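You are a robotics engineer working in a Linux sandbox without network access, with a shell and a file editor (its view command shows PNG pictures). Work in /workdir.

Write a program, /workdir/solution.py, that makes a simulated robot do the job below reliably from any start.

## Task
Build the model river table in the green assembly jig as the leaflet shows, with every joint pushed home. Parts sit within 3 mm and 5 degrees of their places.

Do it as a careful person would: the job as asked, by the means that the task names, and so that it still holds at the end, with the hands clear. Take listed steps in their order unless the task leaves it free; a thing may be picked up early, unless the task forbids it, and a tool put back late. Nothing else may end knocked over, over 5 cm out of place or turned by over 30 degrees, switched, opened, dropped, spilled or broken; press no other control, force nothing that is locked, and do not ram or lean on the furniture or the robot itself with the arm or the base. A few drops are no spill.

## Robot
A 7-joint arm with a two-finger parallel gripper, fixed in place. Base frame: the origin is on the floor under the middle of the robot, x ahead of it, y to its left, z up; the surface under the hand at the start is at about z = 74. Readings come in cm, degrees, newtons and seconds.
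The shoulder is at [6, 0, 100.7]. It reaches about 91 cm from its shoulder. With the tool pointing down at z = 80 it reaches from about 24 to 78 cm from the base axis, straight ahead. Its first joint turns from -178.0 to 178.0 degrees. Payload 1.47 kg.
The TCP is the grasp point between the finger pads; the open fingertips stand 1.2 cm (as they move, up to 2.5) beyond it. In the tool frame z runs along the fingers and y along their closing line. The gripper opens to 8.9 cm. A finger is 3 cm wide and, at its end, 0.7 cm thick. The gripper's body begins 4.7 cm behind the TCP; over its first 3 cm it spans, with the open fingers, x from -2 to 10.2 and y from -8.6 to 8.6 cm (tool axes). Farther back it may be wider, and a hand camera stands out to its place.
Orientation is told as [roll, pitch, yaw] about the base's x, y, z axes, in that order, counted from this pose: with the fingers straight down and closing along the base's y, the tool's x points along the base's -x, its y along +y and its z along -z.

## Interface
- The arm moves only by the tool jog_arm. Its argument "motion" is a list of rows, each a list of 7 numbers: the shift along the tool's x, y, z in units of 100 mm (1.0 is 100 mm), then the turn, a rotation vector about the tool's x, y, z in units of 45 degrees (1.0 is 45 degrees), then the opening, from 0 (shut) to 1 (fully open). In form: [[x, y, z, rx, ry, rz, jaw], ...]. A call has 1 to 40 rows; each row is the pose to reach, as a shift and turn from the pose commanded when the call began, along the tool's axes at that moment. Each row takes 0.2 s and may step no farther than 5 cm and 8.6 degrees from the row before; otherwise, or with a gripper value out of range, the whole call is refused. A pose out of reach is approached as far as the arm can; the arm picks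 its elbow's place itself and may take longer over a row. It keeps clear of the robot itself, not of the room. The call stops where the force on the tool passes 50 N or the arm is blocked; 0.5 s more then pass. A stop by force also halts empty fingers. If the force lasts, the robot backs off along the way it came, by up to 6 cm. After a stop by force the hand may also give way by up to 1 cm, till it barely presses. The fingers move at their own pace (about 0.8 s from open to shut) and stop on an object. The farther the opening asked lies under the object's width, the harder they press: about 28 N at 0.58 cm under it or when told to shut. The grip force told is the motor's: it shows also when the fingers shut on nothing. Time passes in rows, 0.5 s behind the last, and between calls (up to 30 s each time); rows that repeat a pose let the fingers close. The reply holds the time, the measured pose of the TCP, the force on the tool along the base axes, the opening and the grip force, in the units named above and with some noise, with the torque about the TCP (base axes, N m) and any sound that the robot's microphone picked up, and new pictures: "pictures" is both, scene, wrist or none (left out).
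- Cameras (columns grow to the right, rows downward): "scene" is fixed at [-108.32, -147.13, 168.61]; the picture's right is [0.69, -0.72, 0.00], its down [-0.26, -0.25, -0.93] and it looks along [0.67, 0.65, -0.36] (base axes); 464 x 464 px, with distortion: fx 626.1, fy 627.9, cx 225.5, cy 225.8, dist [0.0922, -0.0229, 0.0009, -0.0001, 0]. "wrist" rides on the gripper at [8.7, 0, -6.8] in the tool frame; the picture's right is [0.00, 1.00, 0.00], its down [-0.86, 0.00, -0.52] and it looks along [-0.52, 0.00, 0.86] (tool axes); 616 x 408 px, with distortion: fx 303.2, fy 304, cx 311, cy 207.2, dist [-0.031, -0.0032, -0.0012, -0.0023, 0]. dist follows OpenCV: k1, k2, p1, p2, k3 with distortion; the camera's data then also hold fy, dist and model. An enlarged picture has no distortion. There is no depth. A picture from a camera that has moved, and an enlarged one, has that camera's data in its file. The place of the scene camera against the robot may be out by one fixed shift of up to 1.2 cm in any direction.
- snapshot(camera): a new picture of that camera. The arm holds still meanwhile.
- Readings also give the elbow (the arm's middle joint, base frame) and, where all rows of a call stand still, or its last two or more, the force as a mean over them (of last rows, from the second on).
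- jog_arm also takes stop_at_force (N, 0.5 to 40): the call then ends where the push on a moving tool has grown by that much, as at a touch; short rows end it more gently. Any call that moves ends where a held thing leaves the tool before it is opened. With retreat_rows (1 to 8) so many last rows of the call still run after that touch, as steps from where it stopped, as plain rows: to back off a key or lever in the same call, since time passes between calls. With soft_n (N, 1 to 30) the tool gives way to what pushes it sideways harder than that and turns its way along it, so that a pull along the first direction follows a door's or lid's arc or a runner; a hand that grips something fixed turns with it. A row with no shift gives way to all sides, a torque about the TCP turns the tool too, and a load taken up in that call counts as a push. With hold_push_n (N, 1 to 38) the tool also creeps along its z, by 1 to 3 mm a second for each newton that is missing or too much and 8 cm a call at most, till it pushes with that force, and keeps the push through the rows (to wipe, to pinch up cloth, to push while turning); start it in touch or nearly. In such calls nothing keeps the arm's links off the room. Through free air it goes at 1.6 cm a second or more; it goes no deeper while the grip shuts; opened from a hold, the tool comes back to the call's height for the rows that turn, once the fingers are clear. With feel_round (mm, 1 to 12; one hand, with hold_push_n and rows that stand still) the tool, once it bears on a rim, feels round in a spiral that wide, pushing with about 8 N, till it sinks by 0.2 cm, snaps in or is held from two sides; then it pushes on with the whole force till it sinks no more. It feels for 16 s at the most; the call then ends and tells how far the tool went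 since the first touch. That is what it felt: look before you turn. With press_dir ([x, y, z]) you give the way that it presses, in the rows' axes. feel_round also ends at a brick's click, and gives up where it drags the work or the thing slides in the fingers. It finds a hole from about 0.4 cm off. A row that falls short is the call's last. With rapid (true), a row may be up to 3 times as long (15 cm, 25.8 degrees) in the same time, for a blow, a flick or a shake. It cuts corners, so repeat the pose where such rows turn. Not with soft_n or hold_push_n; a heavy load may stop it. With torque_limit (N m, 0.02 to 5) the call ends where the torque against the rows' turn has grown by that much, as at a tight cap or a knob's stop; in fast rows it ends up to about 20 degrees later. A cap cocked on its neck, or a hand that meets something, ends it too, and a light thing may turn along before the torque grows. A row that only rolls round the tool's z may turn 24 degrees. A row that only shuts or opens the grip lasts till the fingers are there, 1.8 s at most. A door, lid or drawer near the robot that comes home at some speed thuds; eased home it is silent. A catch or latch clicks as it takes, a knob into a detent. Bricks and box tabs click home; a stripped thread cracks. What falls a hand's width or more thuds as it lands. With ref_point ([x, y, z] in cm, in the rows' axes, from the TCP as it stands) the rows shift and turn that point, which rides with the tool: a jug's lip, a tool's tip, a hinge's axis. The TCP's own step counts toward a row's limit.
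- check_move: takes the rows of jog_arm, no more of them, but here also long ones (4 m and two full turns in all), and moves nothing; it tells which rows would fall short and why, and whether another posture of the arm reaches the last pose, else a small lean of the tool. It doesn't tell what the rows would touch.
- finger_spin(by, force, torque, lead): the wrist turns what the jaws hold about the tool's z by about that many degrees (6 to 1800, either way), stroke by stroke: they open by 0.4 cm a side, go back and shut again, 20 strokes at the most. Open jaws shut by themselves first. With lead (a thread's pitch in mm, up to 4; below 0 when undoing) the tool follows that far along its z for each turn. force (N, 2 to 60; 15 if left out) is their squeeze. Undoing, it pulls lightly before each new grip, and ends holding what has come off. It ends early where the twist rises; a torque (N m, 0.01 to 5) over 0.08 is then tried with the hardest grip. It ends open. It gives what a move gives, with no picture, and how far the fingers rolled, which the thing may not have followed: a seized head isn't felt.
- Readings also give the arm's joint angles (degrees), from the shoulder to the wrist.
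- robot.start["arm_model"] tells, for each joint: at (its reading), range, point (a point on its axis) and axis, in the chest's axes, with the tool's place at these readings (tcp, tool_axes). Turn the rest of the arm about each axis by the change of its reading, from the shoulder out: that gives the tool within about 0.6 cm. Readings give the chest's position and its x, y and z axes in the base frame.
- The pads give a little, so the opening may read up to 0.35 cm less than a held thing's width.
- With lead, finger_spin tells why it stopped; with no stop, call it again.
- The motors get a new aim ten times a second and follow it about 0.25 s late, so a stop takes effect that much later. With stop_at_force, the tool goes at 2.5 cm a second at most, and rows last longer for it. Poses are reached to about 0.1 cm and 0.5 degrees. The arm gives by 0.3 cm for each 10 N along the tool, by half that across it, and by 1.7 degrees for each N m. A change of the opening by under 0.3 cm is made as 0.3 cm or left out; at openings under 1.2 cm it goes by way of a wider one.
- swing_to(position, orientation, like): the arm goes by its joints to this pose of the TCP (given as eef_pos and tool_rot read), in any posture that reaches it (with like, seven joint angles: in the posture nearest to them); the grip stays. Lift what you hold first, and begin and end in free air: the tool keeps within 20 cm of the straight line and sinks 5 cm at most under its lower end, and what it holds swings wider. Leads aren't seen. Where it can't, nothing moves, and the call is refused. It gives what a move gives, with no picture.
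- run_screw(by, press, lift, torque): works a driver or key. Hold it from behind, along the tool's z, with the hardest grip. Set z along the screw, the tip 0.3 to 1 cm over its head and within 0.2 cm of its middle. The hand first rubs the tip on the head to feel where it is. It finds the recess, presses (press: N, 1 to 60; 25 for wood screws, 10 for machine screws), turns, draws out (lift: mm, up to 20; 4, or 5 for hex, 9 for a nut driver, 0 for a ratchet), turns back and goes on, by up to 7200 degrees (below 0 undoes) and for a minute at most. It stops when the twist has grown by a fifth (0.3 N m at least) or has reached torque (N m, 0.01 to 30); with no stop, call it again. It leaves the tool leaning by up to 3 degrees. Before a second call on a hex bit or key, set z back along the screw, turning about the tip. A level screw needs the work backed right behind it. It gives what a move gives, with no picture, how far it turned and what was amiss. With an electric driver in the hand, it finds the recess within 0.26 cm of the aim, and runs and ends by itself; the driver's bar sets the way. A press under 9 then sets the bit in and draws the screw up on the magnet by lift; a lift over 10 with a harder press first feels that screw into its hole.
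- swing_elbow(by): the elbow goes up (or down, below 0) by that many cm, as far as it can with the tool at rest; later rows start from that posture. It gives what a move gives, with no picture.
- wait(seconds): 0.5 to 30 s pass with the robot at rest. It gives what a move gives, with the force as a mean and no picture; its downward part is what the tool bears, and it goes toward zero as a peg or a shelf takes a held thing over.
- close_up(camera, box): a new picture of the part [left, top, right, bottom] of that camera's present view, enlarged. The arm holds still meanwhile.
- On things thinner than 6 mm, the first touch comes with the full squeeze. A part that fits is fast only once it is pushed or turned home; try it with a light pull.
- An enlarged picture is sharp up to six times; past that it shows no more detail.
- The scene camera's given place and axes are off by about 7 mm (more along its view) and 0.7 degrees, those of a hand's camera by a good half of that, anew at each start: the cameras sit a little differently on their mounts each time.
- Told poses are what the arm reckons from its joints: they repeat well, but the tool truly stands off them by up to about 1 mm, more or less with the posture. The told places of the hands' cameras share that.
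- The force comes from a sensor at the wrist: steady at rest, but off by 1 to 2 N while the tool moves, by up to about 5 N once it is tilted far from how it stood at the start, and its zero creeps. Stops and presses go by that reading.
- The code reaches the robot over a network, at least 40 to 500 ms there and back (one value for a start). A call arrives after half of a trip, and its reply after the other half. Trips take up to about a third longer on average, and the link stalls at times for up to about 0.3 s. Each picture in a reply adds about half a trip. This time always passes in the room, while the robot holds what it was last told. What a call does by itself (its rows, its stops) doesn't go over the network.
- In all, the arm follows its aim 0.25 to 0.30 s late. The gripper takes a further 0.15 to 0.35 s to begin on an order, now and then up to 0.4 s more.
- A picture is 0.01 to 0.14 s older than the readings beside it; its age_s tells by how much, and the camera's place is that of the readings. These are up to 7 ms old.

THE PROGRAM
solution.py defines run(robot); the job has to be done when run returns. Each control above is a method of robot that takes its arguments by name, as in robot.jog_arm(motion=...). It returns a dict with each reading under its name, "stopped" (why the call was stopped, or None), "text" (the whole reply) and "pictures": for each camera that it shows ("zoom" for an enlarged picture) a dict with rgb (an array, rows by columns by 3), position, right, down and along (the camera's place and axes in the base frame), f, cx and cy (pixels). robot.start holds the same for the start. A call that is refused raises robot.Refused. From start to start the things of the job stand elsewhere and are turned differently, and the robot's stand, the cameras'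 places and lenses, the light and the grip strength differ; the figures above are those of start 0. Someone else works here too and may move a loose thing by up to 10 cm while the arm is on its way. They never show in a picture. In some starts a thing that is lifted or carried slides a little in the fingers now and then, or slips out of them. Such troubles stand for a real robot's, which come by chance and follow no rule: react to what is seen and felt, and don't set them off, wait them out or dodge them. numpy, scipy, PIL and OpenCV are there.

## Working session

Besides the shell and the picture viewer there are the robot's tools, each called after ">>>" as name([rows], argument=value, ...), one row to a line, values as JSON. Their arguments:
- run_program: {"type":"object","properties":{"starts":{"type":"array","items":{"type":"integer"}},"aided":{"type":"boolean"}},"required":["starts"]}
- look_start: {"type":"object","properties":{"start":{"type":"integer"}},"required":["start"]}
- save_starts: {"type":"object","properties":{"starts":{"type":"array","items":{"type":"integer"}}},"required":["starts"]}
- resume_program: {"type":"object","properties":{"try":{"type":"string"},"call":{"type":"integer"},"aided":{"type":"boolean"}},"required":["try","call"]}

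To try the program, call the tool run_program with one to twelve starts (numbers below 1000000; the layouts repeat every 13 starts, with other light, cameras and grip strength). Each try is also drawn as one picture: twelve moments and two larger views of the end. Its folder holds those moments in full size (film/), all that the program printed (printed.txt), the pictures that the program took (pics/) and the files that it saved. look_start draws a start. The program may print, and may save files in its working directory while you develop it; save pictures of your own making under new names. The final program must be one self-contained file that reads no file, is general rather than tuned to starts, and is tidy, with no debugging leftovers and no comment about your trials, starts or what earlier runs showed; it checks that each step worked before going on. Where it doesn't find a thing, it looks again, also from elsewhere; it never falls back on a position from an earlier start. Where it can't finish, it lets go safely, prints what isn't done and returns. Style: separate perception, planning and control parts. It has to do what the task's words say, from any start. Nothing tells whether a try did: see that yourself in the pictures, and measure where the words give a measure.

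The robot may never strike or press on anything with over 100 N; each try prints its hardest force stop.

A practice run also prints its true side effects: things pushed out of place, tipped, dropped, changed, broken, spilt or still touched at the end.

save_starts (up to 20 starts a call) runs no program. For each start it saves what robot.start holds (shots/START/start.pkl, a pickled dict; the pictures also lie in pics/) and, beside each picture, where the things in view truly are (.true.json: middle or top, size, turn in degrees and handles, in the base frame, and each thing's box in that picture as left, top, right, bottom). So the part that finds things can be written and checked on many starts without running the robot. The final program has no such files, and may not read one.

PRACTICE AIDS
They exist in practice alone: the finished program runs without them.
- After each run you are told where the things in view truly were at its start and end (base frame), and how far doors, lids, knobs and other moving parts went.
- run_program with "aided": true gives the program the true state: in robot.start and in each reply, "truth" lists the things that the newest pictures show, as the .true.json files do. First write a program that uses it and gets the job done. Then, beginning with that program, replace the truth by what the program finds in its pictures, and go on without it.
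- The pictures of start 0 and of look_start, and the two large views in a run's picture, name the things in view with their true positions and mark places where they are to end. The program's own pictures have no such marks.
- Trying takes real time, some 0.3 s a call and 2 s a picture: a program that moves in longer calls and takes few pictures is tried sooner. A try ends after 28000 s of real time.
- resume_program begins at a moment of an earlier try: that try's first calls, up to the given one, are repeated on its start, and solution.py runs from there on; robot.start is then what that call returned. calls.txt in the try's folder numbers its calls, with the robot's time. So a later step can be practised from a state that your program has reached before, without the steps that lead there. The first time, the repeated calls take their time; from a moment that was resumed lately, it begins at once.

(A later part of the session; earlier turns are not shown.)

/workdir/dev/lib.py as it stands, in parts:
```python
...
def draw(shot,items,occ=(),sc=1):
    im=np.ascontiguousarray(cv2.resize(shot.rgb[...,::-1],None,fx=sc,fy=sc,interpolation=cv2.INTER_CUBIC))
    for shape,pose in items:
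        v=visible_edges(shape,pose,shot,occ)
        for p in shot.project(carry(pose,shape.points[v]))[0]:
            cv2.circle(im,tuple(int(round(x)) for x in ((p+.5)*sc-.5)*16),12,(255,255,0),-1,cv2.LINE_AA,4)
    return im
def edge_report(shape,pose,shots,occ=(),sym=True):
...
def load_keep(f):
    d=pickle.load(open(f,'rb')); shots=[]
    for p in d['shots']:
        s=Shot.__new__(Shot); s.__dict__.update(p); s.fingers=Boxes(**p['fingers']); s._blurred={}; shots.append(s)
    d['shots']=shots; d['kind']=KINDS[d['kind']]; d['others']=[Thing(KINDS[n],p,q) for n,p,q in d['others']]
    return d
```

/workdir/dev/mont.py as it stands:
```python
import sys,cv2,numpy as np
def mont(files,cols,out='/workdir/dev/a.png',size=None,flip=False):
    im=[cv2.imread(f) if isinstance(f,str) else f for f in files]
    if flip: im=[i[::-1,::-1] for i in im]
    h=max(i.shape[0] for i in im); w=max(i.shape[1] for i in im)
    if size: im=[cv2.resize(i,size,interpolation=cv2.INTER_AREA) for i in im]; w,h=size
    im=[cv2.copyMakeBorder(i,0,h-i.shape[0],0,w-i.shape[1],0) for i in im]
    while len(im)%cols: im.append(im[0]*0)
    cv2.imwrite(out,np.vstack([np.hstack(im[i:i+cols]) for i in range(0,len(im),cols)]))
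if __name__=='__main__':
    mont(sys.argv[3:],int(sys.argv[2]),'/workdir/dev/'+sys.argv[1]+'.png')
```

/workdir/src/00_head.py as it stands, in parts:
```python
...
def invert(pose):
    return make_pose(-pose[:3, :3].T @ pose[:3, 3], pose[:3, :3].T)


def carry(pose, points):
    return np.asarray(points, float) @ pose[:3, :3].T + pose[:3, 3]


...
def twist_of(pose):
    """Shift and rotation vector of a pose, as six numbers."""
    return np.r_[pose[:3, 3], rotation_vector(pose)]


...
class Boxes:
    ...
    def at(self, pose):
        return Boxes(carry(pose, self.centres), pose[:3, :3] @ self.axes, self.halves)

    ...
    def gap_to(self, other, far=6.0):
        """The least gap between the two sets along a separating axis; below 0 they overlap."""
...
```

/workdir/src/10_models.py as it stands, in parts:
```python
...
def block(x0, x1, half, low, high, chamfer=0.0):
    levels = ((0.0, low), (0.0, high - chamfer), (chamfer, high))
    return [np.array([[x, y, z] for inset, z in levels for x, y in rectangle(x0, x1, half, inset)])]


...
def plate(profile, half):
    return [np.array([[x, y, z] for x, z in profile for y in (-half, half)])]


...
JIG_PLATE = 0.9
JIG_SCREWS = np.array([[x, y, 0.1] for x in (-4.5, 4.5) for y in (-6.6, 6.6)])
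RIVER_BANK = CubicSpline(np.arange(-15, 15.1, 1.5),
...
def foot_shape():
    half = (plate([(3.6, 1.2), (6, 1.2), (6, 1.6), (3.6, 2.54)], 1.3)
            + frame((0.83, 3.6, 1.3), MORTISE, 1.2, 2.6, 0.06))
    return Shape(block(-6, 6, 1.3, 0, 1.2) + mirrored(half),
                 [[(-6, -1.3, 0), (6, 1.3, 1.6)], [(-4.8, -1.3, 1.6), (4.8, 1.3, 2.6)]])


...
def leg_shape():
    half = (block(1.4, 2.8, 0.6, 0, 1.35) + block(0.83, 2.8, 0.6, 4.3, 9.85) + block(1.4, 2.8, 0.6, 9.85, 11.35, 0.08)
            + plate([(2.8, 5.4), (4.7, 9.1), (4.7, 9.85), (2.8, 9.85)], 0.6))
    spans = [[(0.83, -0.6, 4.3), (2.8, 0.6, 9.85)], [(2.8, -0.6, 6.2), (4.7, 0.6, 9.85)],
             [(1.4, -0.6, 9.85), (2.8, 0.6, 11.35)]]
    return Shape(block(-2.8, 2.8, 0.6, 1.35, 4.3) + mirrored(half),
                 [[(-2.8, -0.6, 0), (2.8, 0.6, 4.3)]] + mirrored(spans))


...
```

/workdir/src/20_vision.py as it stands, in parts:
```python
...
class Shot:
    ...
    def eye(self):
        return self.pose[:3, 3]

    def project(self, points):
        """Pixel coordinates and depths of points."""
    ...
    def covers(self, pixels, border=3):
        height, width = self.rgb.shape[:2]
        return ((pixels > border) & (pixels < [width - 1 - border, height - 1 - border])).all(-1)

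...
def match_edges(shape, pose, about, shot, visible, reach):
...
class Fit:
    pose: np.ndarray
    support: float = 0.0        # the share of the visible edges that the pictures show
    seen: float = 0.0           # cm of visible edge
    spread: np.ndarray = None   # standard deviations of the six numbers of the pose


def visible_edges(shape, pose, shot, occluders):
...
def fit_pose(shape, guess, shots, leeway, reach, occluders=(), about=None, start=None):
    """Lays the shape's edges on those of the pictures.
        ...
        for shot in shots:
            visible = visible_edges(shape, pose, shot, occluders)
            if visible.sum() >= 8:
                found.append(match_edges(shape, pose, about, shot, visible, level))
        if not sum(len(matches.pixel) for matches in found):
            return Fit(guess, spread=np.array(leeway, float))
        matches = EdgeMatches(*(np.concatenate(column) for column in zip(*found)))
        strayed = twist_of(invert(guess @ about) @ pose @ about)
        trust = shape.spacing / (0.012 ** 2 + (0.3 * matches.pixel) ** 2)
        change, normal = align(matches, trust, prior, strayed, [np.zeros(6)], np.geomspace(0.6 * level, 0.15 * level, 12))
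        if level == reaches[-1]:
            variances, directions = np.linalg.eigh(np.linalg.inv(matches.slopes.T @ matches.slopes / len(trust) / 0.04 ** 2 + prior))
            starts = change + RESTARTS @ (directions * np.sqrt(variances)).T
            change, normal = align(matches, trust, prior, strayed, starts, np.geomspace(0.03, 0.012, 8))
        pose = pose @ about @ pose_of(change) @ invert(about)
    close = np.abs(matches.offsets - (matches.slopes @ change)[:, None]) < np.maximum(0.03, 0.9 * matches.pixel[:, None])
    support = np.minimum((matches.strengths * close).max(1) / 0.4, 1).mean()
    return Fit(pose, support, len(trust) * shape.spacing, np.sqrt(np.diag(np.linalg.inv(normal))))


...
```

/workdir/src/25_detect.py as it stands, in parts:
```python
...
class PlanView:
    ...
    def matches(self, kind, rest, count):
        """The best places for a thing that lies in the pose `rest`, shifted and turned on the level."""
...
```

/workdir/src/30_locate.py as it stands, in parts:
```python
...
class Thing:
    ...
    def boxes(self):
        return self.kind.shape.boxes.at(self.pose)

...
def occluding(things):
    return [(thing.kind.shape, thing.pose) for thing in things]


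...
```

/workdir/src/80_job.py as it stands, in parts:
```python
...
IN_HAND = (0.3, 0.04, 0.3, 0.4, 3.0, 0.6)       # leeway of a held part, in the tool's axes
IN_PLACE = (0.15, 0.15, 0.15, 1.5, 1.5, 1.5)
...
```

```bash
cd /workdir; sed -e 's/| joint angles.*joints allow a turn about the tool.s z of: \[[^]]*\]//' -e 's/^time_s.*gripper_force: [0-9.]*//' runs/011_start11/printed.txt | cut -c1-170 | head -75
```

```text
calibration 24 [ 0.17  0.29 -0.04  0.14 -0.1   0.12] [ 50.81   3.22  74.9    0.01   0.05 -90.24] [0.01 0.01 0.04]
==== step 0 foot t 89.7
found foot [-0.13  0.05  0.02  0.02  0.04 -0.16] 0.88 121.4
at grip 0.0 4.2 [ 0.   -0.01 -0.01 -0.04 -0.08 -0.03] None [-0.2  0.  -0.2]
shut 2.6 28.0 [-0.5  0.  -0.1]
hold [ 0.02 -0.03 -0.02  0.05 -0.08  0.17] support 0.82 95.8 [0.01 0.   0.01 0.22 0.07 0.05] gap 2.6 [-0.4  0.1 -0.6]
hold [ 0.   -0.   -0.01  0.01  0.03  0.08] support 0.84 95.8 [0.01 0.   0.01 0.21 0.07 0.05] gap 2.6 [-0.5  0.  -0.6]
steer [-0.01 -0.04 -0.02 -0.07 -0.04  0.16]
 | joint angles: [-10.4, 15.3, 2.3, 132.3, -1.3, 32.5, -7.2] | elbow: [18.6, -2.12, 127.6] | joints allow a turn about the tool's z of: [220.
down [-0.06 -0.01  0.05  0.03  0.06  0.16] [-0.5  0.   0. ] [0.0, -0.12, -0.01] 2.6
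 | joint angles: [-10.4, 15.3, 2.3, 132.3, -1.3, 32.5, -7.3] | elbow: [18.6, -2.12, 127.6] | joints allow a turn about the tool's z of: [220.
pushed [-0.03 -0.04  0.05  0.03  0.06  0.16] [0.2 0.  0. ] [-0.05, -0.12, 0.0] 2.6
hold [ 0.   -0.   -0.   -0.07 -0.02  0.  ] support 0.84 94.4 [0.01 0.   0.01 0.21 0.07 0.05] gap 2.6 [ 0.2  0.  -0.2]
fitted foot [-0.02 -0.01  0.07 -0.05  0.12  0.2 ] 0.86 254.2
==== step 1 foot t 148.3
found foot [ 0.04 -0.09  0.06  0.05  0.04  0.05] 0.83 121.4
at grip 0.0 4.2 [ 0.03 -0.03 -0.04  0.06 -0.09  0.18] None [-0.4  0.1  0. ]
shut 2.6 28.2 [-0.6  0.2  0. ]
hold [-0.04 -0.06 -0.02  0.01  0.06  0.87] support 0.81 97.6 [0.01 0.   0.01 0.22 0.07 0.05] gap 2.6 [-0.7  0.1 -0.6]
hold [ 0.   -0.01 -0.01 -0.04  0.1  -0.06] support 0.85 97.6 [0.01 0.   0.01 0.21 0.07 0.05] gap 2.6 [-0.3  0.  -0.7]
steer [-0.05 -0.04  0.01  0.03  0.08 -0.19]
 | joint angles: [13.0, 17.4, 2.7, 129.1, -1.3, 33.6, 16.4] | elbow: [19.42, 3.32, 127.1] | joints allow a turn about the tool's z of: [200.
down [-0.04  0.    0.02  0.03  0.18 -0.19] [-0.7  0.   0.1] [0.0, -0.11, -0.01] 2.6
 | joint angles: [13.0, 17.4, 2.7, 129.1, -1.3, 33.6, 16.4] | elbow: [19.42, 3.32, 127.1] | joints allow a turn about the tool's z of: [20
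pushed [-0.04 -0.01  0.02  0.03  0.18 -0.19] [-1.   0.   0.3] [-0.01, -0.13, -0.01] 2.6
hold [ 0.    0.01 -0.    0.04 -0.   -0.05] support 0.85 96.0 [0.01 0.   0.01 0.2  0.07 0.05] gap 2.6 [-0.8 -0.1  0.2]
fitted foot [ 0.    0.03  0.04  0.18 -0.21 -0.04] 0.87 243.6
==== step 2 foot rail t 207.3
found foot rail [-0.2   0.02  0.01  0.    0.02  0.02] 0.77 101.6
at grip 0.0 3.2 [-0.05 -0.01 -0.01  0.04  0.1   0.02] None [-0.4  0.5 -0.2]
shut 1.61 27.9 [-0.4  0.4  0. ]
hold [-0.02 -0.01 -0.15  0.14  0.08  0.27] support 0.48 58.4 [0.04 0.01 0.03 0.39 0.41 0.04] gap 1.61 [-0.4  0.2 -0.6]
hold [-0.03  0.    0.7   0.06 -6.72  0.24] support 0.35 56.2 [0.02 0.01 0.04 0.39 0.41 0.04] gap 1.61 [-0.6  0.  -0.7]
steer [-0.   -0.    0.05 -0.03 -0.58  0.23]
 | joint angles: [4.8, 14.2, 2.0, 132.6, 9.9, 32.9, -91.9] | elbow: [18.19, 1.21, 127.79] | joints allow a turn about the tool's z of: [300.0, 
down [ 0.03  0.06 -0.07 -0.03 -0.88  0.15] [-0.9  1.   2.9] [-0.38, -0.1, -0.05] 1.61
 | joint angles: [4.7, 14.7, 2.1, 132.6, 10.1, 32.2, -92.0] | elbow: [18.5, 1.21, 127.7] | joints allow a turn about the tool's z of: [300.0, -
pushed [ 0.04  0.08 -0.43  0.07 -0.78 -0.06] [-1.7  0.3  6.6] [-0.4, -0.04, -0.08] 1.61
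hold [-0.07 -0.02 -0.78  0.01 -1.9   0.15] support 0.5 49.8 [0.05 0.01 0.03 0.38 0.44 0.06] gap 1.61 [-1.7  0.6  6.7]
fitted foot rail [ 0.08  0.08  0.12 -0.9  -4.51 -0.17] 0.8 254.4
==== step 3 leg t 268.8
found leg [ 0.   -0.04 -0.09 -0.15  0.1   0.08] 0.69 95.6
at grip 0.0 7.2 [-0.   -0.02 -0.03  0.17 -0.27  0.01] None [-0.5  0.3 -0.2]
shut 5.61 27.6 [-0.6  0.3 -0.4]
hold [ 0.01 -0.03 -0.02 -0.06 -0.25 -0.02] support 0.72 85.4 [0.01 0.   0.01 0.04 0.07 0.1 ] gap 5.61 [-0.6  0.1 -0.5]
hold [ 0.01  0.01 -0.05 -0.06  0.2   0.26] support 0.7 152.6 [0.01 0.   0.01 0.03 0.06 0.08] gap 5.61 [-0.5  0.4 -0.9]
steer [-0.06  0.02  0.01 -0.16  0.06  0.11]
 | joint angles: [-14.2, 2.3, 6.3, 127.8, -0.5, 49.8, 82.2] | elbow: [12.41, -1.01, 129.79] | joints allow a turn about the tool's z of: [90.
down [ 0.01 -0.01  0.77 -0.26 -0.04  0.12] [-0.1 -0.2  0.4] [-0.04, -0.11, -0.01] 5.61
  | the tool went since the firs
felt [ 0.08 -0.04  0.68  0.03 -0.64 -1.09] [1.  0.8 7. ] [0.05, -0.22, 0.06] 5.61
 | joint angles: [-13.5, 2.2, 5.4, 128.2, -0.1, 49.3, 82.0] | elbow: [12.3, -1.0, 129.79] | joints allow a turn about the tool's z of: [90.0, -
pushed [ 0.1  -0.12  0.66 -0.06 -0.34 -0.08] [-1.7  1.1 15.4] [0.07, 0.04, -0.03] 5.61
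hold [-0.03 -0.01  0.   -0.11  0.17  0.06] support 0.69 79.4 [0.01 0.   0.01 0.04 0.09 0.11] gap 5.61 [-1.4  1.  15.3]
fitted leg [-0.13 -0.   -0.32 -1.3  -0.82 -1.49] 0.08 226.0
==== step 4 leg t 339.4
found leg [ 0.02 -0.04 -0.11 -0.05  0.12 -0.04] 0.66 95.6
at grip 0.0 7.2 [-0.02 -0.06 -0.03  0.   -0.08 -0.11] None [-0.3  0.2 -0.2]
shut 5.61 27.7 [-0.2  0.  -0.4]
hold [ 0.02 -0.08 -0.05  0.11 -0.04  0.14] support 0.69 86.4 [0.01 0.   0.01 0.04 0.07 0.1 ] gap 5.61 [-0.4  0.2 -1. ]
hold [-0.01 -0.    0.03 -0.07  0.02 -0.24] support 0.7 85.8 [0.01 0.   0.01 0.04 0.07 0.1 ] gap 5.61 [-0.4  0.2 -0.6]
steer [-0.03 -0.02  0.01 -0.02  0.2   0.07]
 | joint angles: [3.5, 5.6, 12.4, 125.1, -1.5, 49.4, -72.9] | elbow: [13.89, 1.62, 129.38] | joints allow a turn about the tool's z of: [250.0, -1
down [-0.02 -0.04  0.04 -0.02 -0.    0.07] [-1.8  0.2  3.9] [-0.05, 0.09, -0.02] 5.61
 | joint angles: [3.6, 5.8, 12.4, 124.8, -1.7, 49.6, -72.8] | elbow: [14.01, 1.61, 129.31] | joints allow a turn about the tool's z of: [250
pushed [-0.04 -0.05  0.02 -0.02 -0.1   0.17] [-5.1 -0.2 14. ] [-0.08, 0.38, -0.04] 5.61
hold [-0.01 -0.01 -0.02  0.05  0.11  0.01] support 0.69 78.2 [0.01 0.   0.01 0.05 0.08 0.11] gap 5.61 [-5.3  0.  13.7]
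fitted leg [-0.06  0.08  0.04  0.15 -0.36  0.11] 0.66 239.8
==== step 5 stretcher t 394.0
found stretcher [-0.17 -0.11  0.07 -0.04 -0.    0.03] 0.58 113.8
at grip 0.0 4.0 [ 0.03  0.02  0.01 -0.08  0.02 -0.04] None [-0.6  0.2 -0.1]
shut 2.4 28.1 [-0.4  0.1  0.1]
hold [-0.08  0.   -0.14  0.17 -0.4   0.19] support 0.69 61.4 [0.01 0.01 0.02 0.23 0.15 0.02] gap 2.4 [-0.5  0.4 -1.2]
hold [ 0.07 -0.02 -0.04 -0.16 -1.47  0.31] support 0.64 61.0 [0.01 0.   0.02 0.25 0.16 0.03] gap 2.4 [-0.8  0.5  0.7]
steer [ 0.05  0.02  0.16 -0.17 -0.63 -0.43]
```

View /workdir/runs/011_start11/film.png

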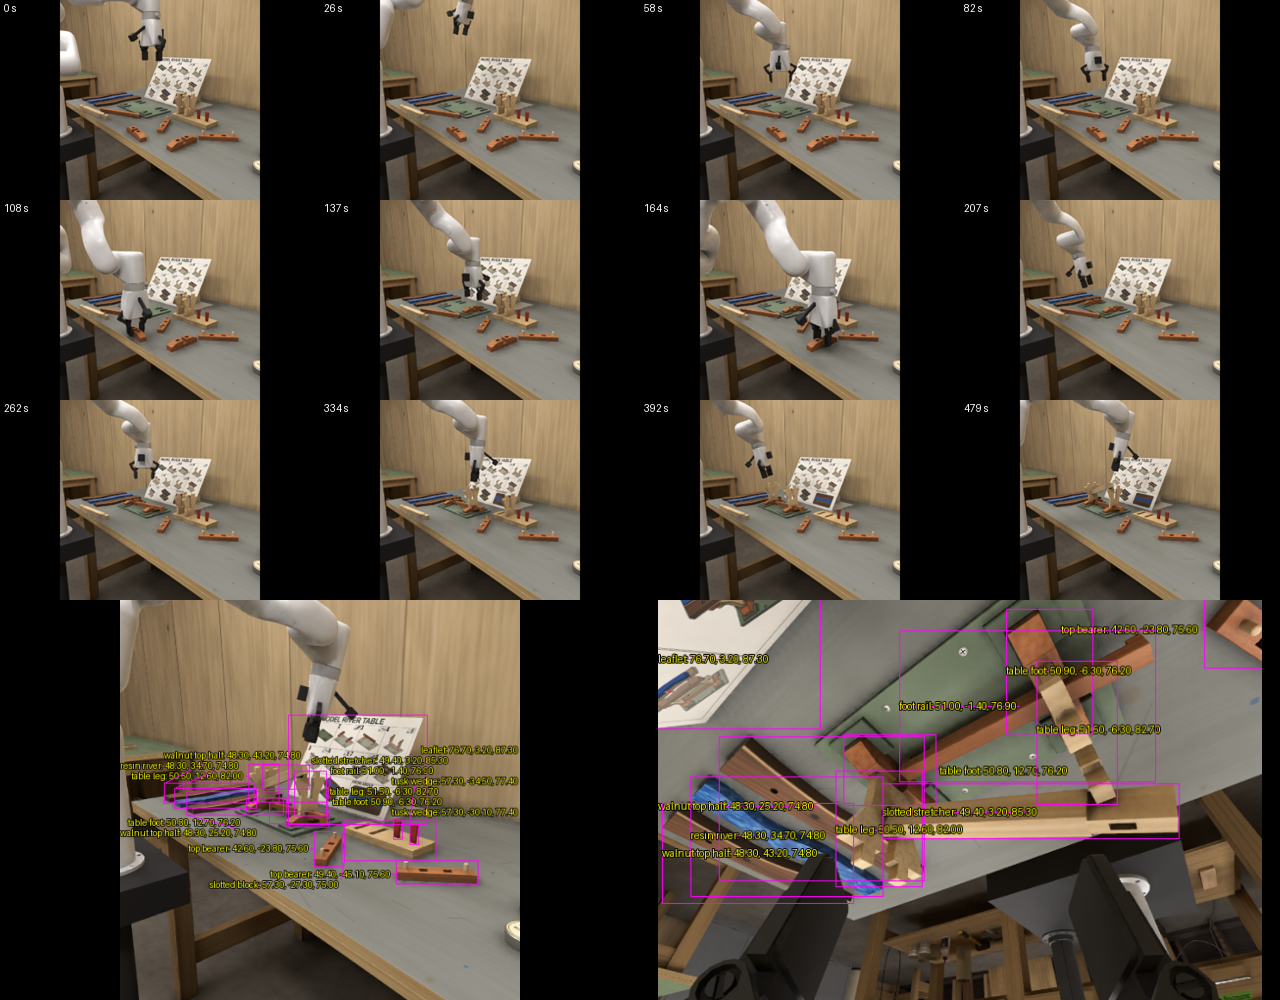

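```bash
cd /workdir; ls runs/011_start11/*.pkl | xargs -n1 basename | tr '\n' ' '; cat > dev/show.py <<'EOF'
from lib import *
ims=[]
for f in sys.argv[3:]:
    f,*idx=f.split(':'); f=glob.glob(f'/workdir/runs/{sys.argv[1]}/k{int(f):03d}*.pkl')[0]; d=load_keep(f)
    for i,s in enumerate(d['shots']):
        if idx and str(i) not in idx[0]: continue
        im=draw(s,[(d['kind'].shape,d['pose'])],occluding(d['others']))
        cv2.putText(im,f.split('/')[-1][:-4]+f' {i}',(5,15),0,.5,(0,255,255),1); ims.append(im)
mont(ims,int(sys.argv[2]))
EOF
python3 dev/show.py 011_start11 3 12 13 15:012
```

```text
k001_found_foot.pkl k002_hold_foot.pkl k003_hold_foot.pkl k004_hold_foot.pkl k005_inspect_foot.pkl k006_found_foot.pkl k007_hold_foot.pkl k008_hold_foot.pkl k009_hold_foot.pkl k010_inspect_foot.pkl k011_found_footrail.pkl k012_hold_footrail.pkl k013_hold_footrail.pkl k014_hold_footrail.pkl k015_inspect_footrail.pkl k016_found_leg.pkl k017_hold_leg.pkl k018_hold_leg.pkl k019_hold_leg.pkl k020_inspect_leg.pkl k021_found_leg.pkl k022_hold_leg.pkl k023_hold_leg.pkl k024_hold_leg.pkl k025_inspect_leg.pkl k026_found_stretcher.pkl k027_hold_stretcher.pkl k028_hold_stretcher.pkl k029_hold_stretcher.pkl k030_inspect_stretcher.pkl 
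```

View /workdir/dev/a.png

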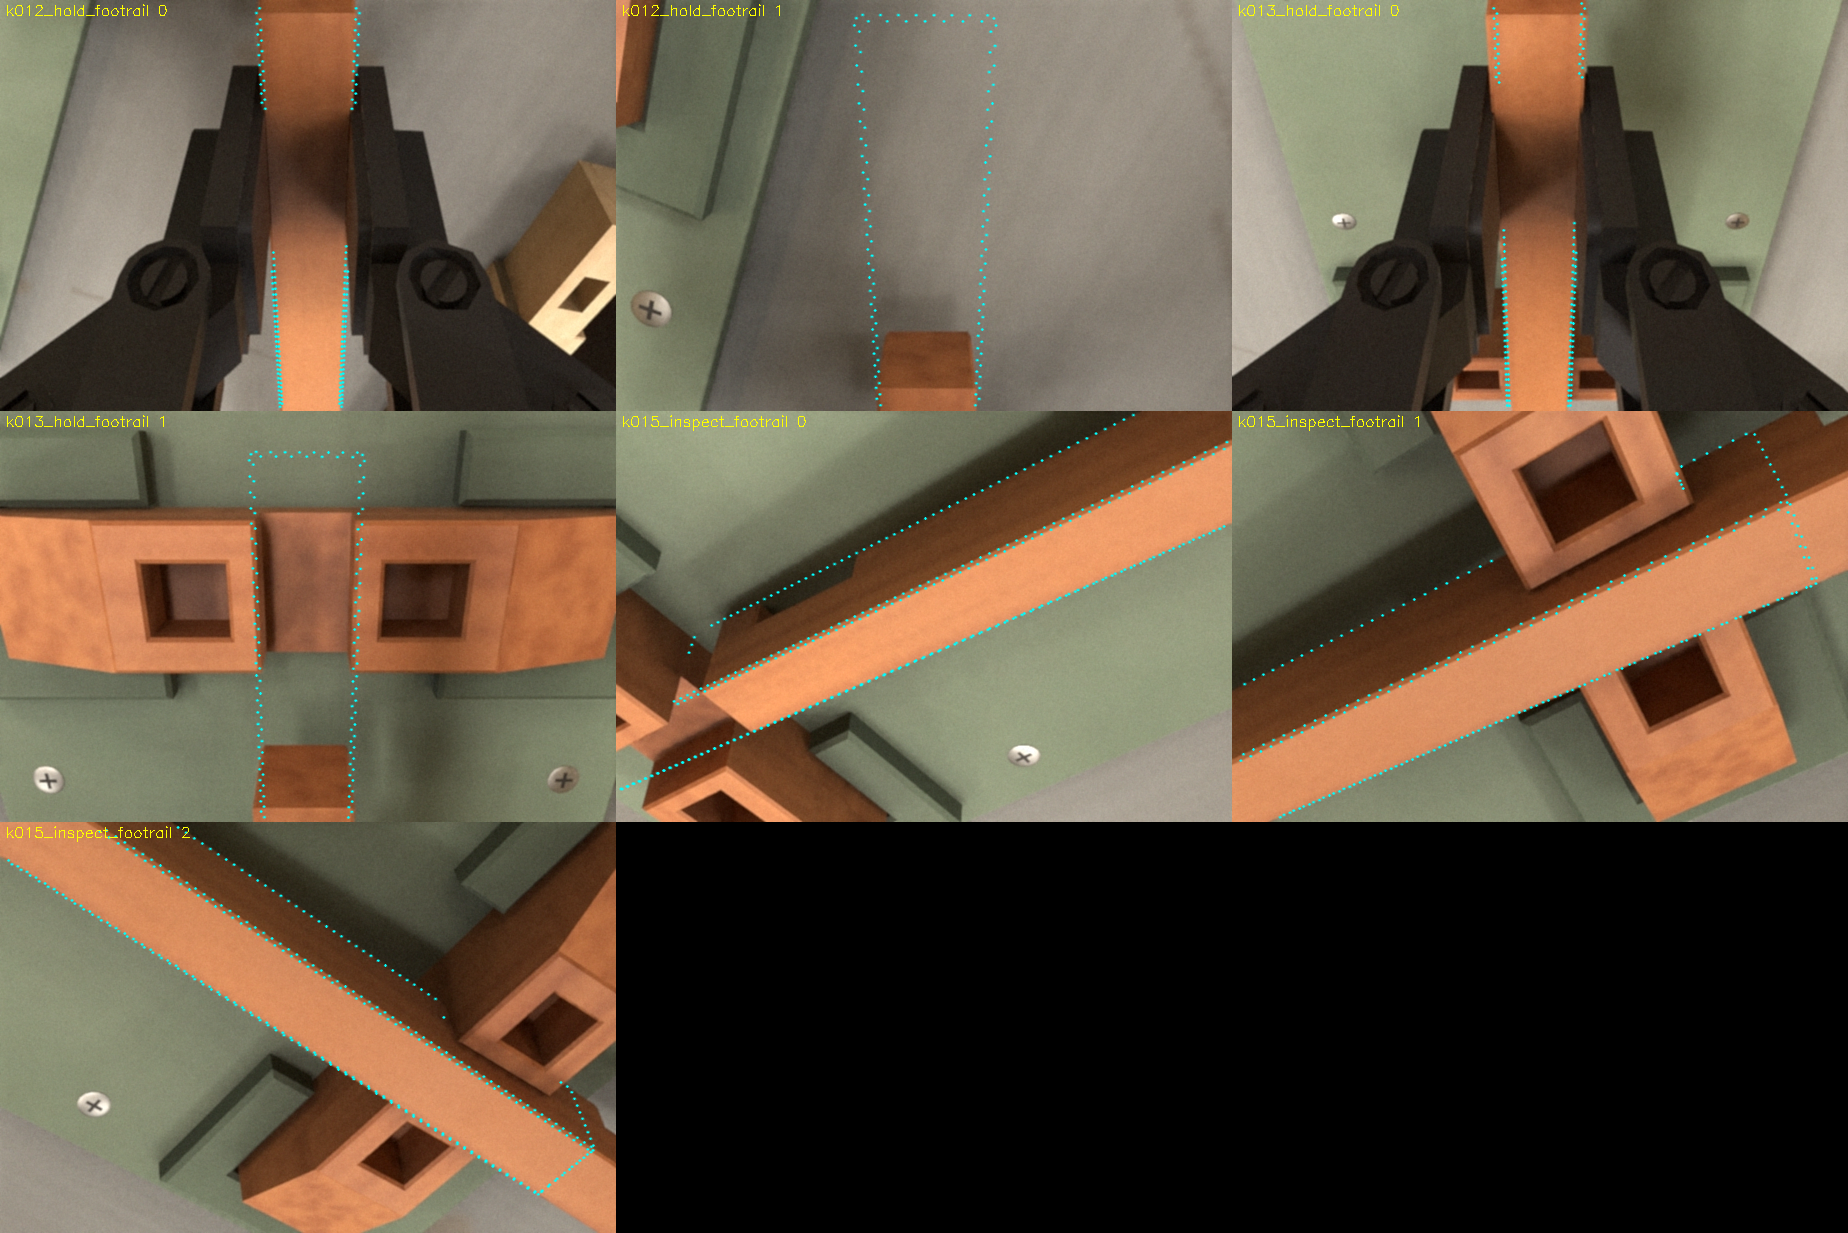

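```bash
cd /workdir; sed -n '60,75p' runs/011_start11/calls.txt | cut -c1-220; python3 - <<'EOF'
import sys; sys.path.insert(0,'/workdir/dev')
from lib import *
d=load_keep('/workdir/runs/011_start11/k011_found_footrail.pkl'); print(twist_of(d['guess']),twist_of(d['pose']))
for f in sorted(glob.glob('/workdir/runs/011_start11/k*_[if]*.pkl')):
    d=load_keep(f)
    if f.split('/')[-1][1:4] in ('001','005','010','016','025','026'):
        print(f[-22:],twist_of(d['pose'])); edge_report(d['kind'].shape,d['pose'],d['shots'],occluding(d['others']))
EOF
```

```text
60 88.5 s swing_to
61 89.7 s jog_arm
62 89.8 s close_up
63 89.9 s close_up
64 90.0 s close_up
65 90.1 s close_up
66 96.1 s jog_arm
67 99.5 s jog_arm
68 100.5 s swing_to
69 101.7 s jog_arm
70 101.8 s close_up
71 101.9 s close_up
72 103.6 s jog_arm
73 104.6 s jog_arm
74 105.8 s jog_arm
75 106.6 s swing_to
[ 36.272   3.138  74.098   0.308   0.425 113.1  ] [ 36.334   2.944  74.108   0.293   0.436 113.119]
11/k001_found_foot.pkl [ 28.505 -23.198  74.02    0.071   0.176  82.27 ]
    slant [] 43 [ 0.005  0.009 -0.02 ]  <<<
    x [0.63 1.2 ] 26 [-0.     0.036  0.002]  <<<
    x [0.63 2.54] 38 [-0.    -0.005  0.001] 
    x [0.69 2.6 ] 42 [-0.    0.01 -0.  ] 
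    x [1.24 2.6 ] 68 [ 0.    -0.007 -0.   ] 
    x [1.3 1.2] 10 [0.    0.004 0.002] 
    x [1.3  2.54] 74 [ 0.     0.005 -0.   ] 
    y [0.83 1.2 ] 13 [ 0.007 -0.     0.004] 
    y [0.83 2.54] 26 [ 0.009  0.    -0.018]  <<<
    y [0.89 2.6 ] 24 [ 0.018 -0.    -0.002]  <<<
    y [1.31 2.6 ] 14 [-0.004  0.     0.021]  <<<
    y [1.37 1.2 ] 7 [-0.015  0.     0.006]  <<<
    y [1.37 2.54] 12 [ 0.001  0.    -0.017]  <<<
    y [2.83 2.54] 18 [ 0.015 -0.    -0.027]  <<<
    y [2.89 2.6 ] 21 [-0.003 -0.     0.026]  <<<
    y [3.54 2.6 ] 34 [-0.008 -0.    -0.005] 
    y [3.6  2.54] 38 [-0.006  0.    -0.024]  <<<
    y [6. 0.] 13 [-0.002 -0.     0.   ] 
    y [6.  1.6] 13 [ 0.005 -0.    -0.001] 
    z [0.83 1.3 ] 14 [-0.    -0.007 -0.   ] 
    z [1.37 0.63] 16 [ 0.009  0.024 -0.   ]  <<<
    z [2.83 0.63] 14 [-0.005  0.016 -0.   ]  <<<
/k005_inspect_foot.pkl [ 50.752  -6.256  74.961   0.12   -0.247 179.96 ]
    slant [] 135 [-0.004  0.005 -0.006] 
    x [0.63 1.2 ] 15 [ 0.     0.015 -0.002] 
    x [0.63 2.54] 68 [-0.     0.001 -0.015]  <<<
    x [0.69 2.6 ] 77 [-0.    -0.001  0.026]  <<<
    x [1.24 2.6 ] 123 [ 0.    -0.002  0.017]  <<<
    x [1.3 0. ] 84 [0.    0.001 0.006] 
    x [1.3 1.2] 31 [ 0.     0.005 -0.007] 
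    x [1.3  2.54] 131 [-0.     0.001 -0.012] 
    y [0.83 1.2 ] 28 [-0.036  0.     0.033]  <<<
    y [0.83 2.54] 57 [ 0.006  0.    -0.025]  <<<
    y [0.89 2.6 ] 53 [-0.01   0.    -0.038]  <<<
    y [1.31 2.6 ] 32 [0.003 0.    0.009] 
    y [1.37 2.54] 28 [-0.     0.    -0.013] 
    y [2.83 2.54] 30 [-0.006  0.    -0.016]  <<<
    y [2.89 2.6 ] 35 [-0.026 -0.     0.018]  <<<
    y [3.54 2.6 ] 49 [ 0.003 -0.    -0.023]  <<<
    y [3.6  2.54] 53 [-0.008  0.    -0.023]  <<<
    y [6. 0.] 13 [ 0.007  0.    -0.   ] 
    y [6.  1.6] 49 [ 0.005 -0.    -0.004] 
    z [0.83 1.3 ] 47 [0.019 0.005 0.   ]  <<<
    z [1.37 0.63] 11 [-0.019 -0.009  0.   ]  <<<
    z [2.83 0.63] 7 [0.02  0.019 0.   ]  <<<
    z [6.  1.3] 28 [ 0.009 -0.013  0.   ] 
/k010_inspect_foot.pkl [ 50.873  12.717  74.947  -0.235   0.273 179.72 ]
    slant [] 136 [-0.003  0.009 -0.01 ] 
    x [0.63 1.2 ] 14 [ 0.    -0.006  0.029]  <<<
    x [0.63 2.54] 65 [ 0.    -0.004 -0.009] 
    x [0.69 2.6 ] 71 [-0.    -0.009  0.03 ]  <<<
    x [1.24 2.6 ] 119 [-0.     0.001  0.017]  <<<
    x [1.3 0. ] 77 [-0.    -0.001 -0.003] 
    x [1.3 1.2] 33 [ 0.    -0.001 -0.01 ] 
    x [1.3  2.54] 128 [ 0.     0.004 -0.013] 
    y [0.83 1.2 ] 23 [-0.013 -0.     0.017]  <<<
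    y [0.83 2.54] 53 [ 0.007 -0.    -0.017]  <<<
    y [0.89 2.6 ] 49 [-0.02  -0.    -0.021]  <<<
    y [1.31 2.6 ] 28 [ 0.025 -0.    -0.022]  <<<
    y [1.37 2.54] 25 [ 0.001 -0.    -0.014] 
    y [2.83 2.54] 30 [-0.002  0.    -0.016]  <<<
    y [2.89 2.6 ] 35 [-0.039 -0.    -0.021]  <<<
    y [3.54 2.6 ] 52 [ 0.014 -0.    -0.033]  <<<
    y [3.6  2.54] 52 [-0.012 -0.    -0.008] 
    y [6.  1.6] 51 [ 0.012  0.    -0.001] 
    z [0.83 1.3 ] 47 [ 0.011 -0.003  0.   ] 
    z [1.37 0.63] 12 [ 0.001 -0.001 -0.   ] 
    z [2.83 0.63] 11 [-0.003  0.03   0.   ]  <<<
    z [6.  1.3] 37 [ 0.007  0.007 -0.   ] 
t11/k016_found_leg.pkl [ 57.303 -19.796  74.77   -0.171   0.074  -0.186]
    slant [] 42 [-0.002 -0.001  0.001] 
    x [ 0.52 11.35] 24 [ 0.     0.08  -0.003]  <<<
    x [0.6  1.35] 14 [ 0.     0.006 -0.002] 
    x [ 0.6  11.27] 28 [0.    0.008 0.057]  <<<
    x [0.6 4.3] 14 [-0.     0.003 -0.003] 
    x [0.6  9.85] 48 [-0.     0.003 -0.047]  <<<
    y [0.83 4.3 ] 11 [ 0.022  0.    -0.003]  <<<
    y [0.83 9.85] 10 [-0.002 -0.     0.   ] 
    y [ 1.4  11.27] 12 [-0.002  0.     0.   ] 
    y [1.4  9.85] 12 [ 0.005  0.    -0.005] 
    y [ 1.48 11.35] 10 [-0.03  -0.    -0.031]  <<<
    y [ 2.72 11.35] 10 [-0.008  0.    -0.   ] 
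    y [ 2.8  11.27] 10 [ 0.006  0.    -0.004] 
    y [4.7  9.85] 12 [0.011 0.    0.003] 
    z [0.83 0.6 ] 107 [ 0.012 -0.01   0.   ] 
    z [1.4 0.6] 28 [ 0.014 -0.01   0.   ] 
    z [2.8 0.6] 52 [-0.015 -0.011 -0.   ]  <<<
    z [4.7 0.6] 8 [-0.016 -0.003 -0.   ]  <<<
1/k025_inspect_leg.pkl [ 50.928  12.777  76.197  -0.193   0.499 179.866]
    slant [] 126 [ 0.016 -0.024  0.003]  <<<
    x [ 0.52 11.35] 43 [0.    0.055 0.067]  <<<
    x [0.6  1.35] 43 [0.    0.015 0.008]  <<<
    x [ 0.6  11.27] 37 [ 0.    -0.008  0.114]  <<<
    x [0.6 4.3] 42 [0.    0.009 0.01 ] 
    x [0.6  9.85] 109 [-0.    -0.    -0.002] 
    y [0.83 4.3 ] 20 [ 0.022 -0.     0.017]  <<<
    y [0.83 9.85] 18 [-0.001 -0.    -0.099]  <<<
    y [ 1.4  11.27] 22 [-0.005  0.     0.012] 
    y [1.4  9.85] 10 [-0.004  0.     0.001] 
    y [ 1.48 11.35] 20 [-0.03 -0.    0.02]  <<<
    y [ 2.72 11.35] 18 [ 0.022  0.    -0.008]  <<<
    y [ 2.8  11.27] 10 [-0.005  0.     0.005] 
    y [2.8  9.85] 16 [ 0.01  -0.     0.006] 
    y [4.7 9.1] 24 [ 0.021 -0.    -0.005]  <<<
    y [4.7  9.85] 32 [ 0.01   0.    -0.002] 
    z [0.83 0.6 ] 234 [ 0.036 -0.013  0.   ]  <<<
    z [1.4 0.6] 41 [ 0.    -0.034  0.   ]  <<<
    z [2.8 0.6] 211 [ 0.    -0.028 -0.   ]  <<<
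    z [4.7 0.6] 35 [ 0.01  -0.046 -0.   ]  <<<
26_found_stretcher.pkl [27.103 13.557 74.048  0.409  0.423 95.462]
    x [0.39 0.  ] 14 [-0.     0.035  0.027]  <<<
    x [0.39 2.2 ] 26 [ 0.   -0.01  0.  ] 
    x [0.8 2.2] 74 [ 0.     0.011 -0.   ] 
    x [1.14 2.2 ] 178 [0.    0.057 0.003]  <<<
    x [1.2  2.14] 182 [ 0.     0.004 -0.001] 
    y [10.05  2.2 ] 8 [ 0.004  0.    -0.018]  <<<
    y [13.5  2.2] 8 [0.002 0.    0.003] 
    y [8.81 2.2 ] 9 [ 0.001 -0.    -0.013] 
    z [11.53  0.39] 12 [-0.007  0.    -0.   ] 
```

```bash
cd /workdir; python3 - <<'EOF'
import sys; sys.path.insert(0,'/workdir/dev')
from lib import *
def crop(k,P,w=3.2,idx=None):
    d=load_keep(glob.glob(f'/workdir/runs/011_start11/k{k:03d}*.pkl')[0]); out=[]
    for s in d['shots']:
        for p in P:
            W=carry(d['pose'],p); uv,dep=s.project(W)
            r=w/2*s.focal[0]/dep
            if s.covers(uv,r*0.55):
                im=cv2.getRectSubPix(s.rgb,(int(2*r),int(2*r)),tuple(map(float,uv)))
                im=cv2.resize(im,(330,330),interpolation=cv2.INTER_CUBIC)[...,::-1].copy(); cv2.putText(im,f'{k} {p}',(3,12),0,.4,(0,255,255)); out.append(im)
    return out[:idx]
ims=crop(25,[(2.1,0,10.8),(-2.1,0,10.8)],idx=3)+crop(25,[(0,0,9.6)],idx=2)+crop(22,[(2.1,0,.6),(-2.1,0,.6)],idx=1)+crop(27,[(9.5,0,2),(-9.5,0,2)],4.5,idx=1)+crop(10,[(1.5,0,2.4),(-1.5,0,2.4)],idx=2)+crop(5,[(5.8,0,.5),(-5.8,0,.5)],4.5,idx=1)
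mont(ims,5)
EOF
```

```text
(no output)
```

View /workdir/dev/a.png

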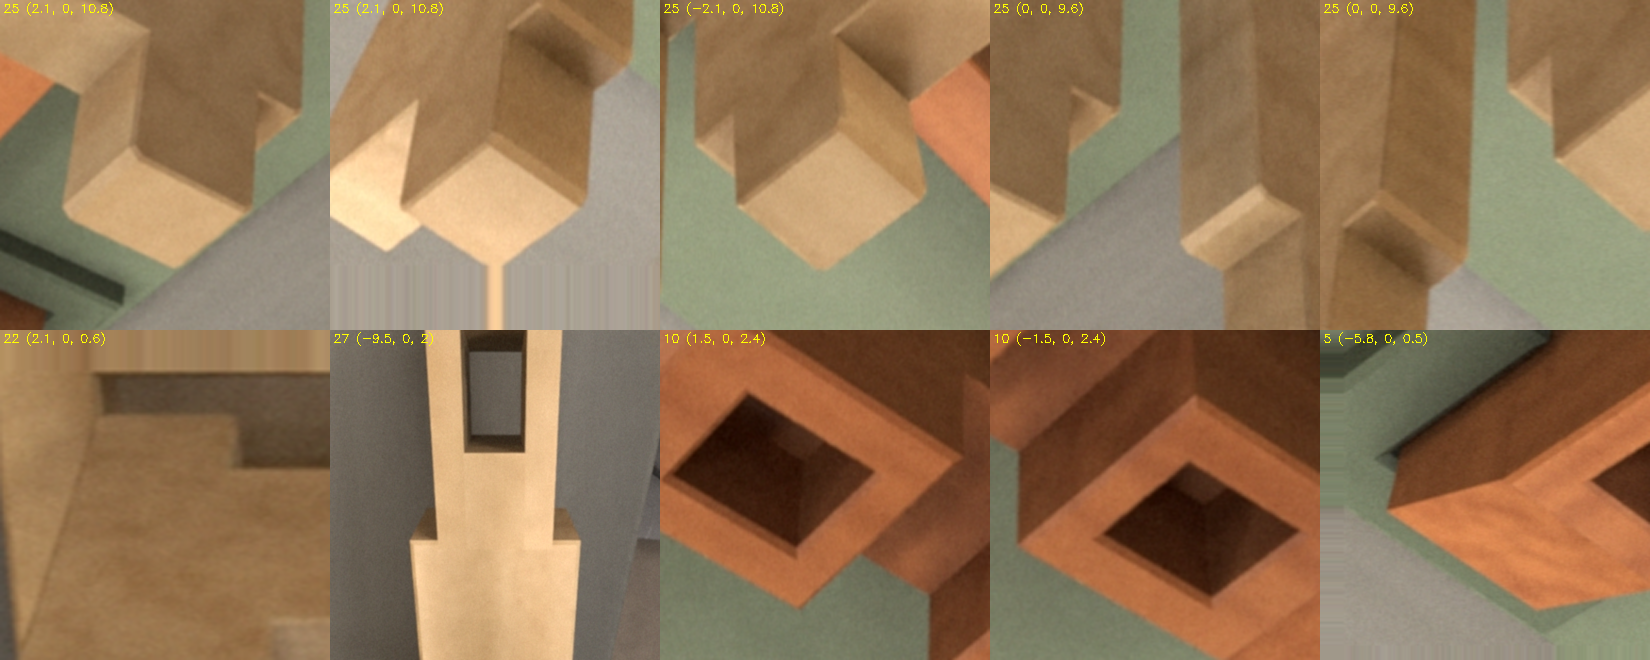

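```bash
cd /workdir; python3 - <<'EOF'
p='/workdir/src/20_vision.py'; s=open(p).read()
s=s.replace("trust = shape.spacing / (0.012 ** 2 + (0.3 * matches.pixel) ** 2)","trust = shape.spacing / (0.035 ** 2 + (0.6 * matches.pixel) ** 2)")
s=s.replace('''    support = np.minimum((matches.strengths * close).max(1) / 0.4, 1).mean()
    return Fit(pose, support, len(trust) * shape.spacing, np.sqrt(np.diag(np.linalg.inv(normal))))
''','''    shown = np.minimum((matches.strengths * close).max(1) / 0.4, 1)
    expected, confirmed = ((matches.slopes.T * (trust * weight)) @ matches.slopes + prior for weight in (1.0, shown))
    weakest = np.linalg.eigvals(np.linalg.solve(expected, confirmed)).real.min()
    return Fit(pose, shown.mean(), weakest, len(trust) * shape.spacing, np.sqrt(np.diag(np.linalg.inv(normal))))
''')
s=s.replace('''    seen: float = 0.0 ''','''    weakest: float = 0.0        # the same for the edges that fix the pose's worst backed direction
    seen: float = 0.0 ''')
open(p,'w').write(s)
p='/workdir/src/10_models.py'; s=open(p).read()
s=s.replace("MORTISE, 1.2, 2.6, 0.06))","MORTISE, 1.2, 2.6, 0.08))").replace("(3.6, 2.54)]","(3.6, 2.52)]")
s=s.replace("block(1.4, 2.8, 0.6, 9.85, 11.35, 0.08)","block(1.4, 2.8, 0.6, 9.8, 11.4, 0.08)")
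s=s.replace("block(0.83, 2.8, 0.6, 4.3, 9.85)","plate([(0.83, 4.3), (2.8, 4.3), (2.8, 9.8), (0.91, 9.8), (0.83, 9.72)], 0.6)\n            ")
s=s.replace("(4.7, 9.1), (4.7, 9.85), (2.8, 9.85)","(4.7, 9.1), (4.7, 9.8), (2.8, 9.8)")
s=s.replace("[[x, y, 0.1] for x in (-4.5","[[x, y, 0.05] for x in (-4.5")
open(p,'w').write(s)
EOF
cat > dev/refit.py <<'EOF'
from lib import *
# usage: refit.py run k1 k2 ... : refits saved measurements and pools the edge residuals
def pooled(items):
    rows={}
    for shape,pose,shots,occ in items:
        tan={tuple(p):t for p,t in zip(shape.points,shape.tangents)}
        for shot in shots:
            v=visible_edges(shape,pose,shot,occ)
            if v.sum()<8: continue
            m=match_edges(shape,pose,np.eye(4),shot,v,0.08)
            for p,o,s,sl in zip(m.points,m.offsets,m.strengths,m.slopes):
                t=tan[tuple(p)]; ax=np.argmax(np.abs(t))
                key=('slant',round(p[2],1) if abs(t[2])<1e-3 else 0) if abs(t[ax])<0.9999 else ('xyz'[ax],)+tuple(np.round(np.abs(np.delete(p,ax)),2))
                k=np.argmin(np.abs(o)+10*(s<0.2)); ok=s[k]>0.2 and abs(o[k])<0.12
                rows.setdefault(key,[]).append((*(sl[:3]*np.sign(p+1e-9)),o[k],ok))
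    for k,r in sorted(rows.items(),key=str):
        r=np.array(r); n=len(r); r=r[r[:,4]>0]
        if n>12:
            d=np.linalg.solve(r[:,:3].T@r[:,:3]+(0.02*len(r)+1e-3)*np.eye(3),r[:,:3].T@r[:,3])
            if np.abs(d).max()>0.018 or len(r)<0.6*n: print('   ',k[0],np.array(k[1:]),f'{len(r)}/{n}',d.round(2))
if __name__=='__main__':
    items=[]
    for k in sys.argv[2:]:
        f=glob.glob(f'/workdir/runs/{sys.argv[1]}/k{int(k):03d}*.pkl')[0]; d=load_keep(f); sh=d['kind'].shape
        occ=occluding([o for o in d['others'] if o.boxes.gap_to(sh.boxes.at(d['pose']),12)<12])
        about=invert(d['guess'])@d['shots'][0].tool if 'hold' in f else None
        g=d['guess']
        fit=fit_pose(sh,g,d['shots'],IN_HAND if 'hold' in f else (.5,.5,.1,.2,.2,3) if 'found' in f else IN_PLACE,0.2,occ,about,d['pose'])
        print(f.split('/')[-1][:-4],twist_of(invert(g)@fit.pose).round(2),round(fit.pose[2,3],2),round(fit.support,2),round(fit.weakest,2))
        items.append((sh,fit.pose,d['shots'],occ))
    pooled(items)
EOF
for k in "1 2 3 5 6 7 10" "16 17 18 21 22 25" "26 27 28" "11" "12 13"; do python3 dev/refit.py 011_start11 $k; done
```

```text
k001_found_foot [-0.14  0.04  0.04  0.01  0.   -0.16] 74.04 0.87 0.82
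k002_hold_foot [-0.02 -0.03  0.03 -0.01  0.03 -0.18] 76.03 0.82 0.78
k003_hold_foot [-0.01 -0.    0.02 -0.01  0.08 -0.08] 76.51 0.84 0.73
k005_inspect_foot [ 0.01 -0.02  0.07 -0.19 -0.07  0.21] 74.97 0.84 0.74
k006_found_foot [ 0.04 -0.09  0.09  0.03  0.03  0.07] 74.05 0.84 0.7
k007_hold_foot [ 0.04 -0.06  0.03 -0.04  0.1  -0.8 ] 76.05 0.8 0.61
k010_inspect_foot [-0.03  0.    0.05  0.32  0.13 -0.05] 74.96 0.83 0.75
    x [0.63 1.2 ] 103/118 [-0.    0.03 -0.01]
    x [0.71 2.6 ] 337/342 [-0.   -0.02  0.02]
    x [1.22 2.6 ] 528/539 [0.   0.02 0.02]
    y [0.91 2.6 ] 221/222 [-0.02  0.   -0.02]
    y [1.29 2.6 ] 131/131 [ 0.03 -0.   -0.01]
    y [2.91 2.6 ] 170/175 [-0.04 -0.   -0.01]
    y [3.52 2.6 ] 267/300 [ 0.03  0.   -0.01]
    z [1.37 0.63] 97/107 [-0.02  0.02  0.  ]
k016_found_leg [ 0.01 -0.04 -0.05 -0.07  0.06  0.03] 74.8 0.71 0.66
k017_hold_leg [ 0.02  0.03  0.04  0.23  0.02 -0.04] 76.75 0.74 0.59
k018_hold_leg [-0.02 -0.04  0.04 -0.1   0.04 -0.18] 78.53 0.73 0.55
k021_found_leg [ 0.03 -0.05 -0.06 -0.05  0.06 -0.03] 74.8 0.7 0.63
k022_hold_leg [ 0.1  -0.02  0.06  0.07 -0.17 -0.24] 76.72 0.71 0.52
k025_inspect_leg [-0.06 -0.06  0.04  0.1   0.12  0.13] 76.2 0.67 0.54
    x [ 0.52 11.4 ] 170/187 [ 0.    0.06 -0.03]
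    x [ 0.6  11.32] 120/153 [ 0.   -0.    0.02]
    y [0.83 4.3 ] 87/96 [0.02 0.   0.02]
    y [1.4 9.8] 77/84 [ 0.01 -0.    0.03]
    y [ 2.8  11.32] 37/41 [-0.03  0.    0.02]
    y [4.7 9.1] 24/24 [ 0.02 -0.   -0.01]
    y [4.7 9.8] 78/83 [0.01 0.   0.02]
    z [2.8 0.6] 494/534 [-0.01 -0.02  0.  ]
    z [4.7 0.6] 64/72 [-0.   -0.04 -0.  ]
k026_found_stretcher [-0.17 -0.11  0.08 -0.02 -0.    0.04] 74.05 0.58 0.33
k027_hold_stretcher [ 0.1  -0.01  0.15 -0.05 -0.4  -0.18] 76.18 0.69 0.33
k028_hold_stretcher [ 0.   -0.02  0.09  0.03 -1.38 -0.3 ] 88.62 0.62 0.36
    x [0.39 0.  ] 41/42 [-0.    0.02  0.01]
    x [1.14 2.2 ] 395/397 [ 0.    0.04 -0.02]
    x [1.2  2.14] 382/382 [ 0.   -0.   -0.02]
    y [8.81 2.2 ] 19/44 [ 0.03  0.   -0.04]
    y [8.87 2.2 ] 2/32 [-0.07  0.   -0.05]
k011_found_footrail [-0.2   0.02  0.01  0.    0.01  0.02] 74.11 0.78 0.46
    x [0.74 2.05] 236/238 [-0.    0.02 -0.01]
k012_hold_footrail [-0.06 -0.03  0.12 -0.05 -0.35 -0.22] 76.16 0.48 0.05
k013_hold_footrail [ 0.12 -0.01 -0.19  0.01 -1.76 -0.33] 78.28 0.36 0.02
    x [0.8  1.99] 192/264 [-0.   -0.02  0.01]
    y [11.94  2.05] 0/14 [0. 0. 0.]
    y [12.    1.99] 1/16 [0.02 0.   0.  ]
```

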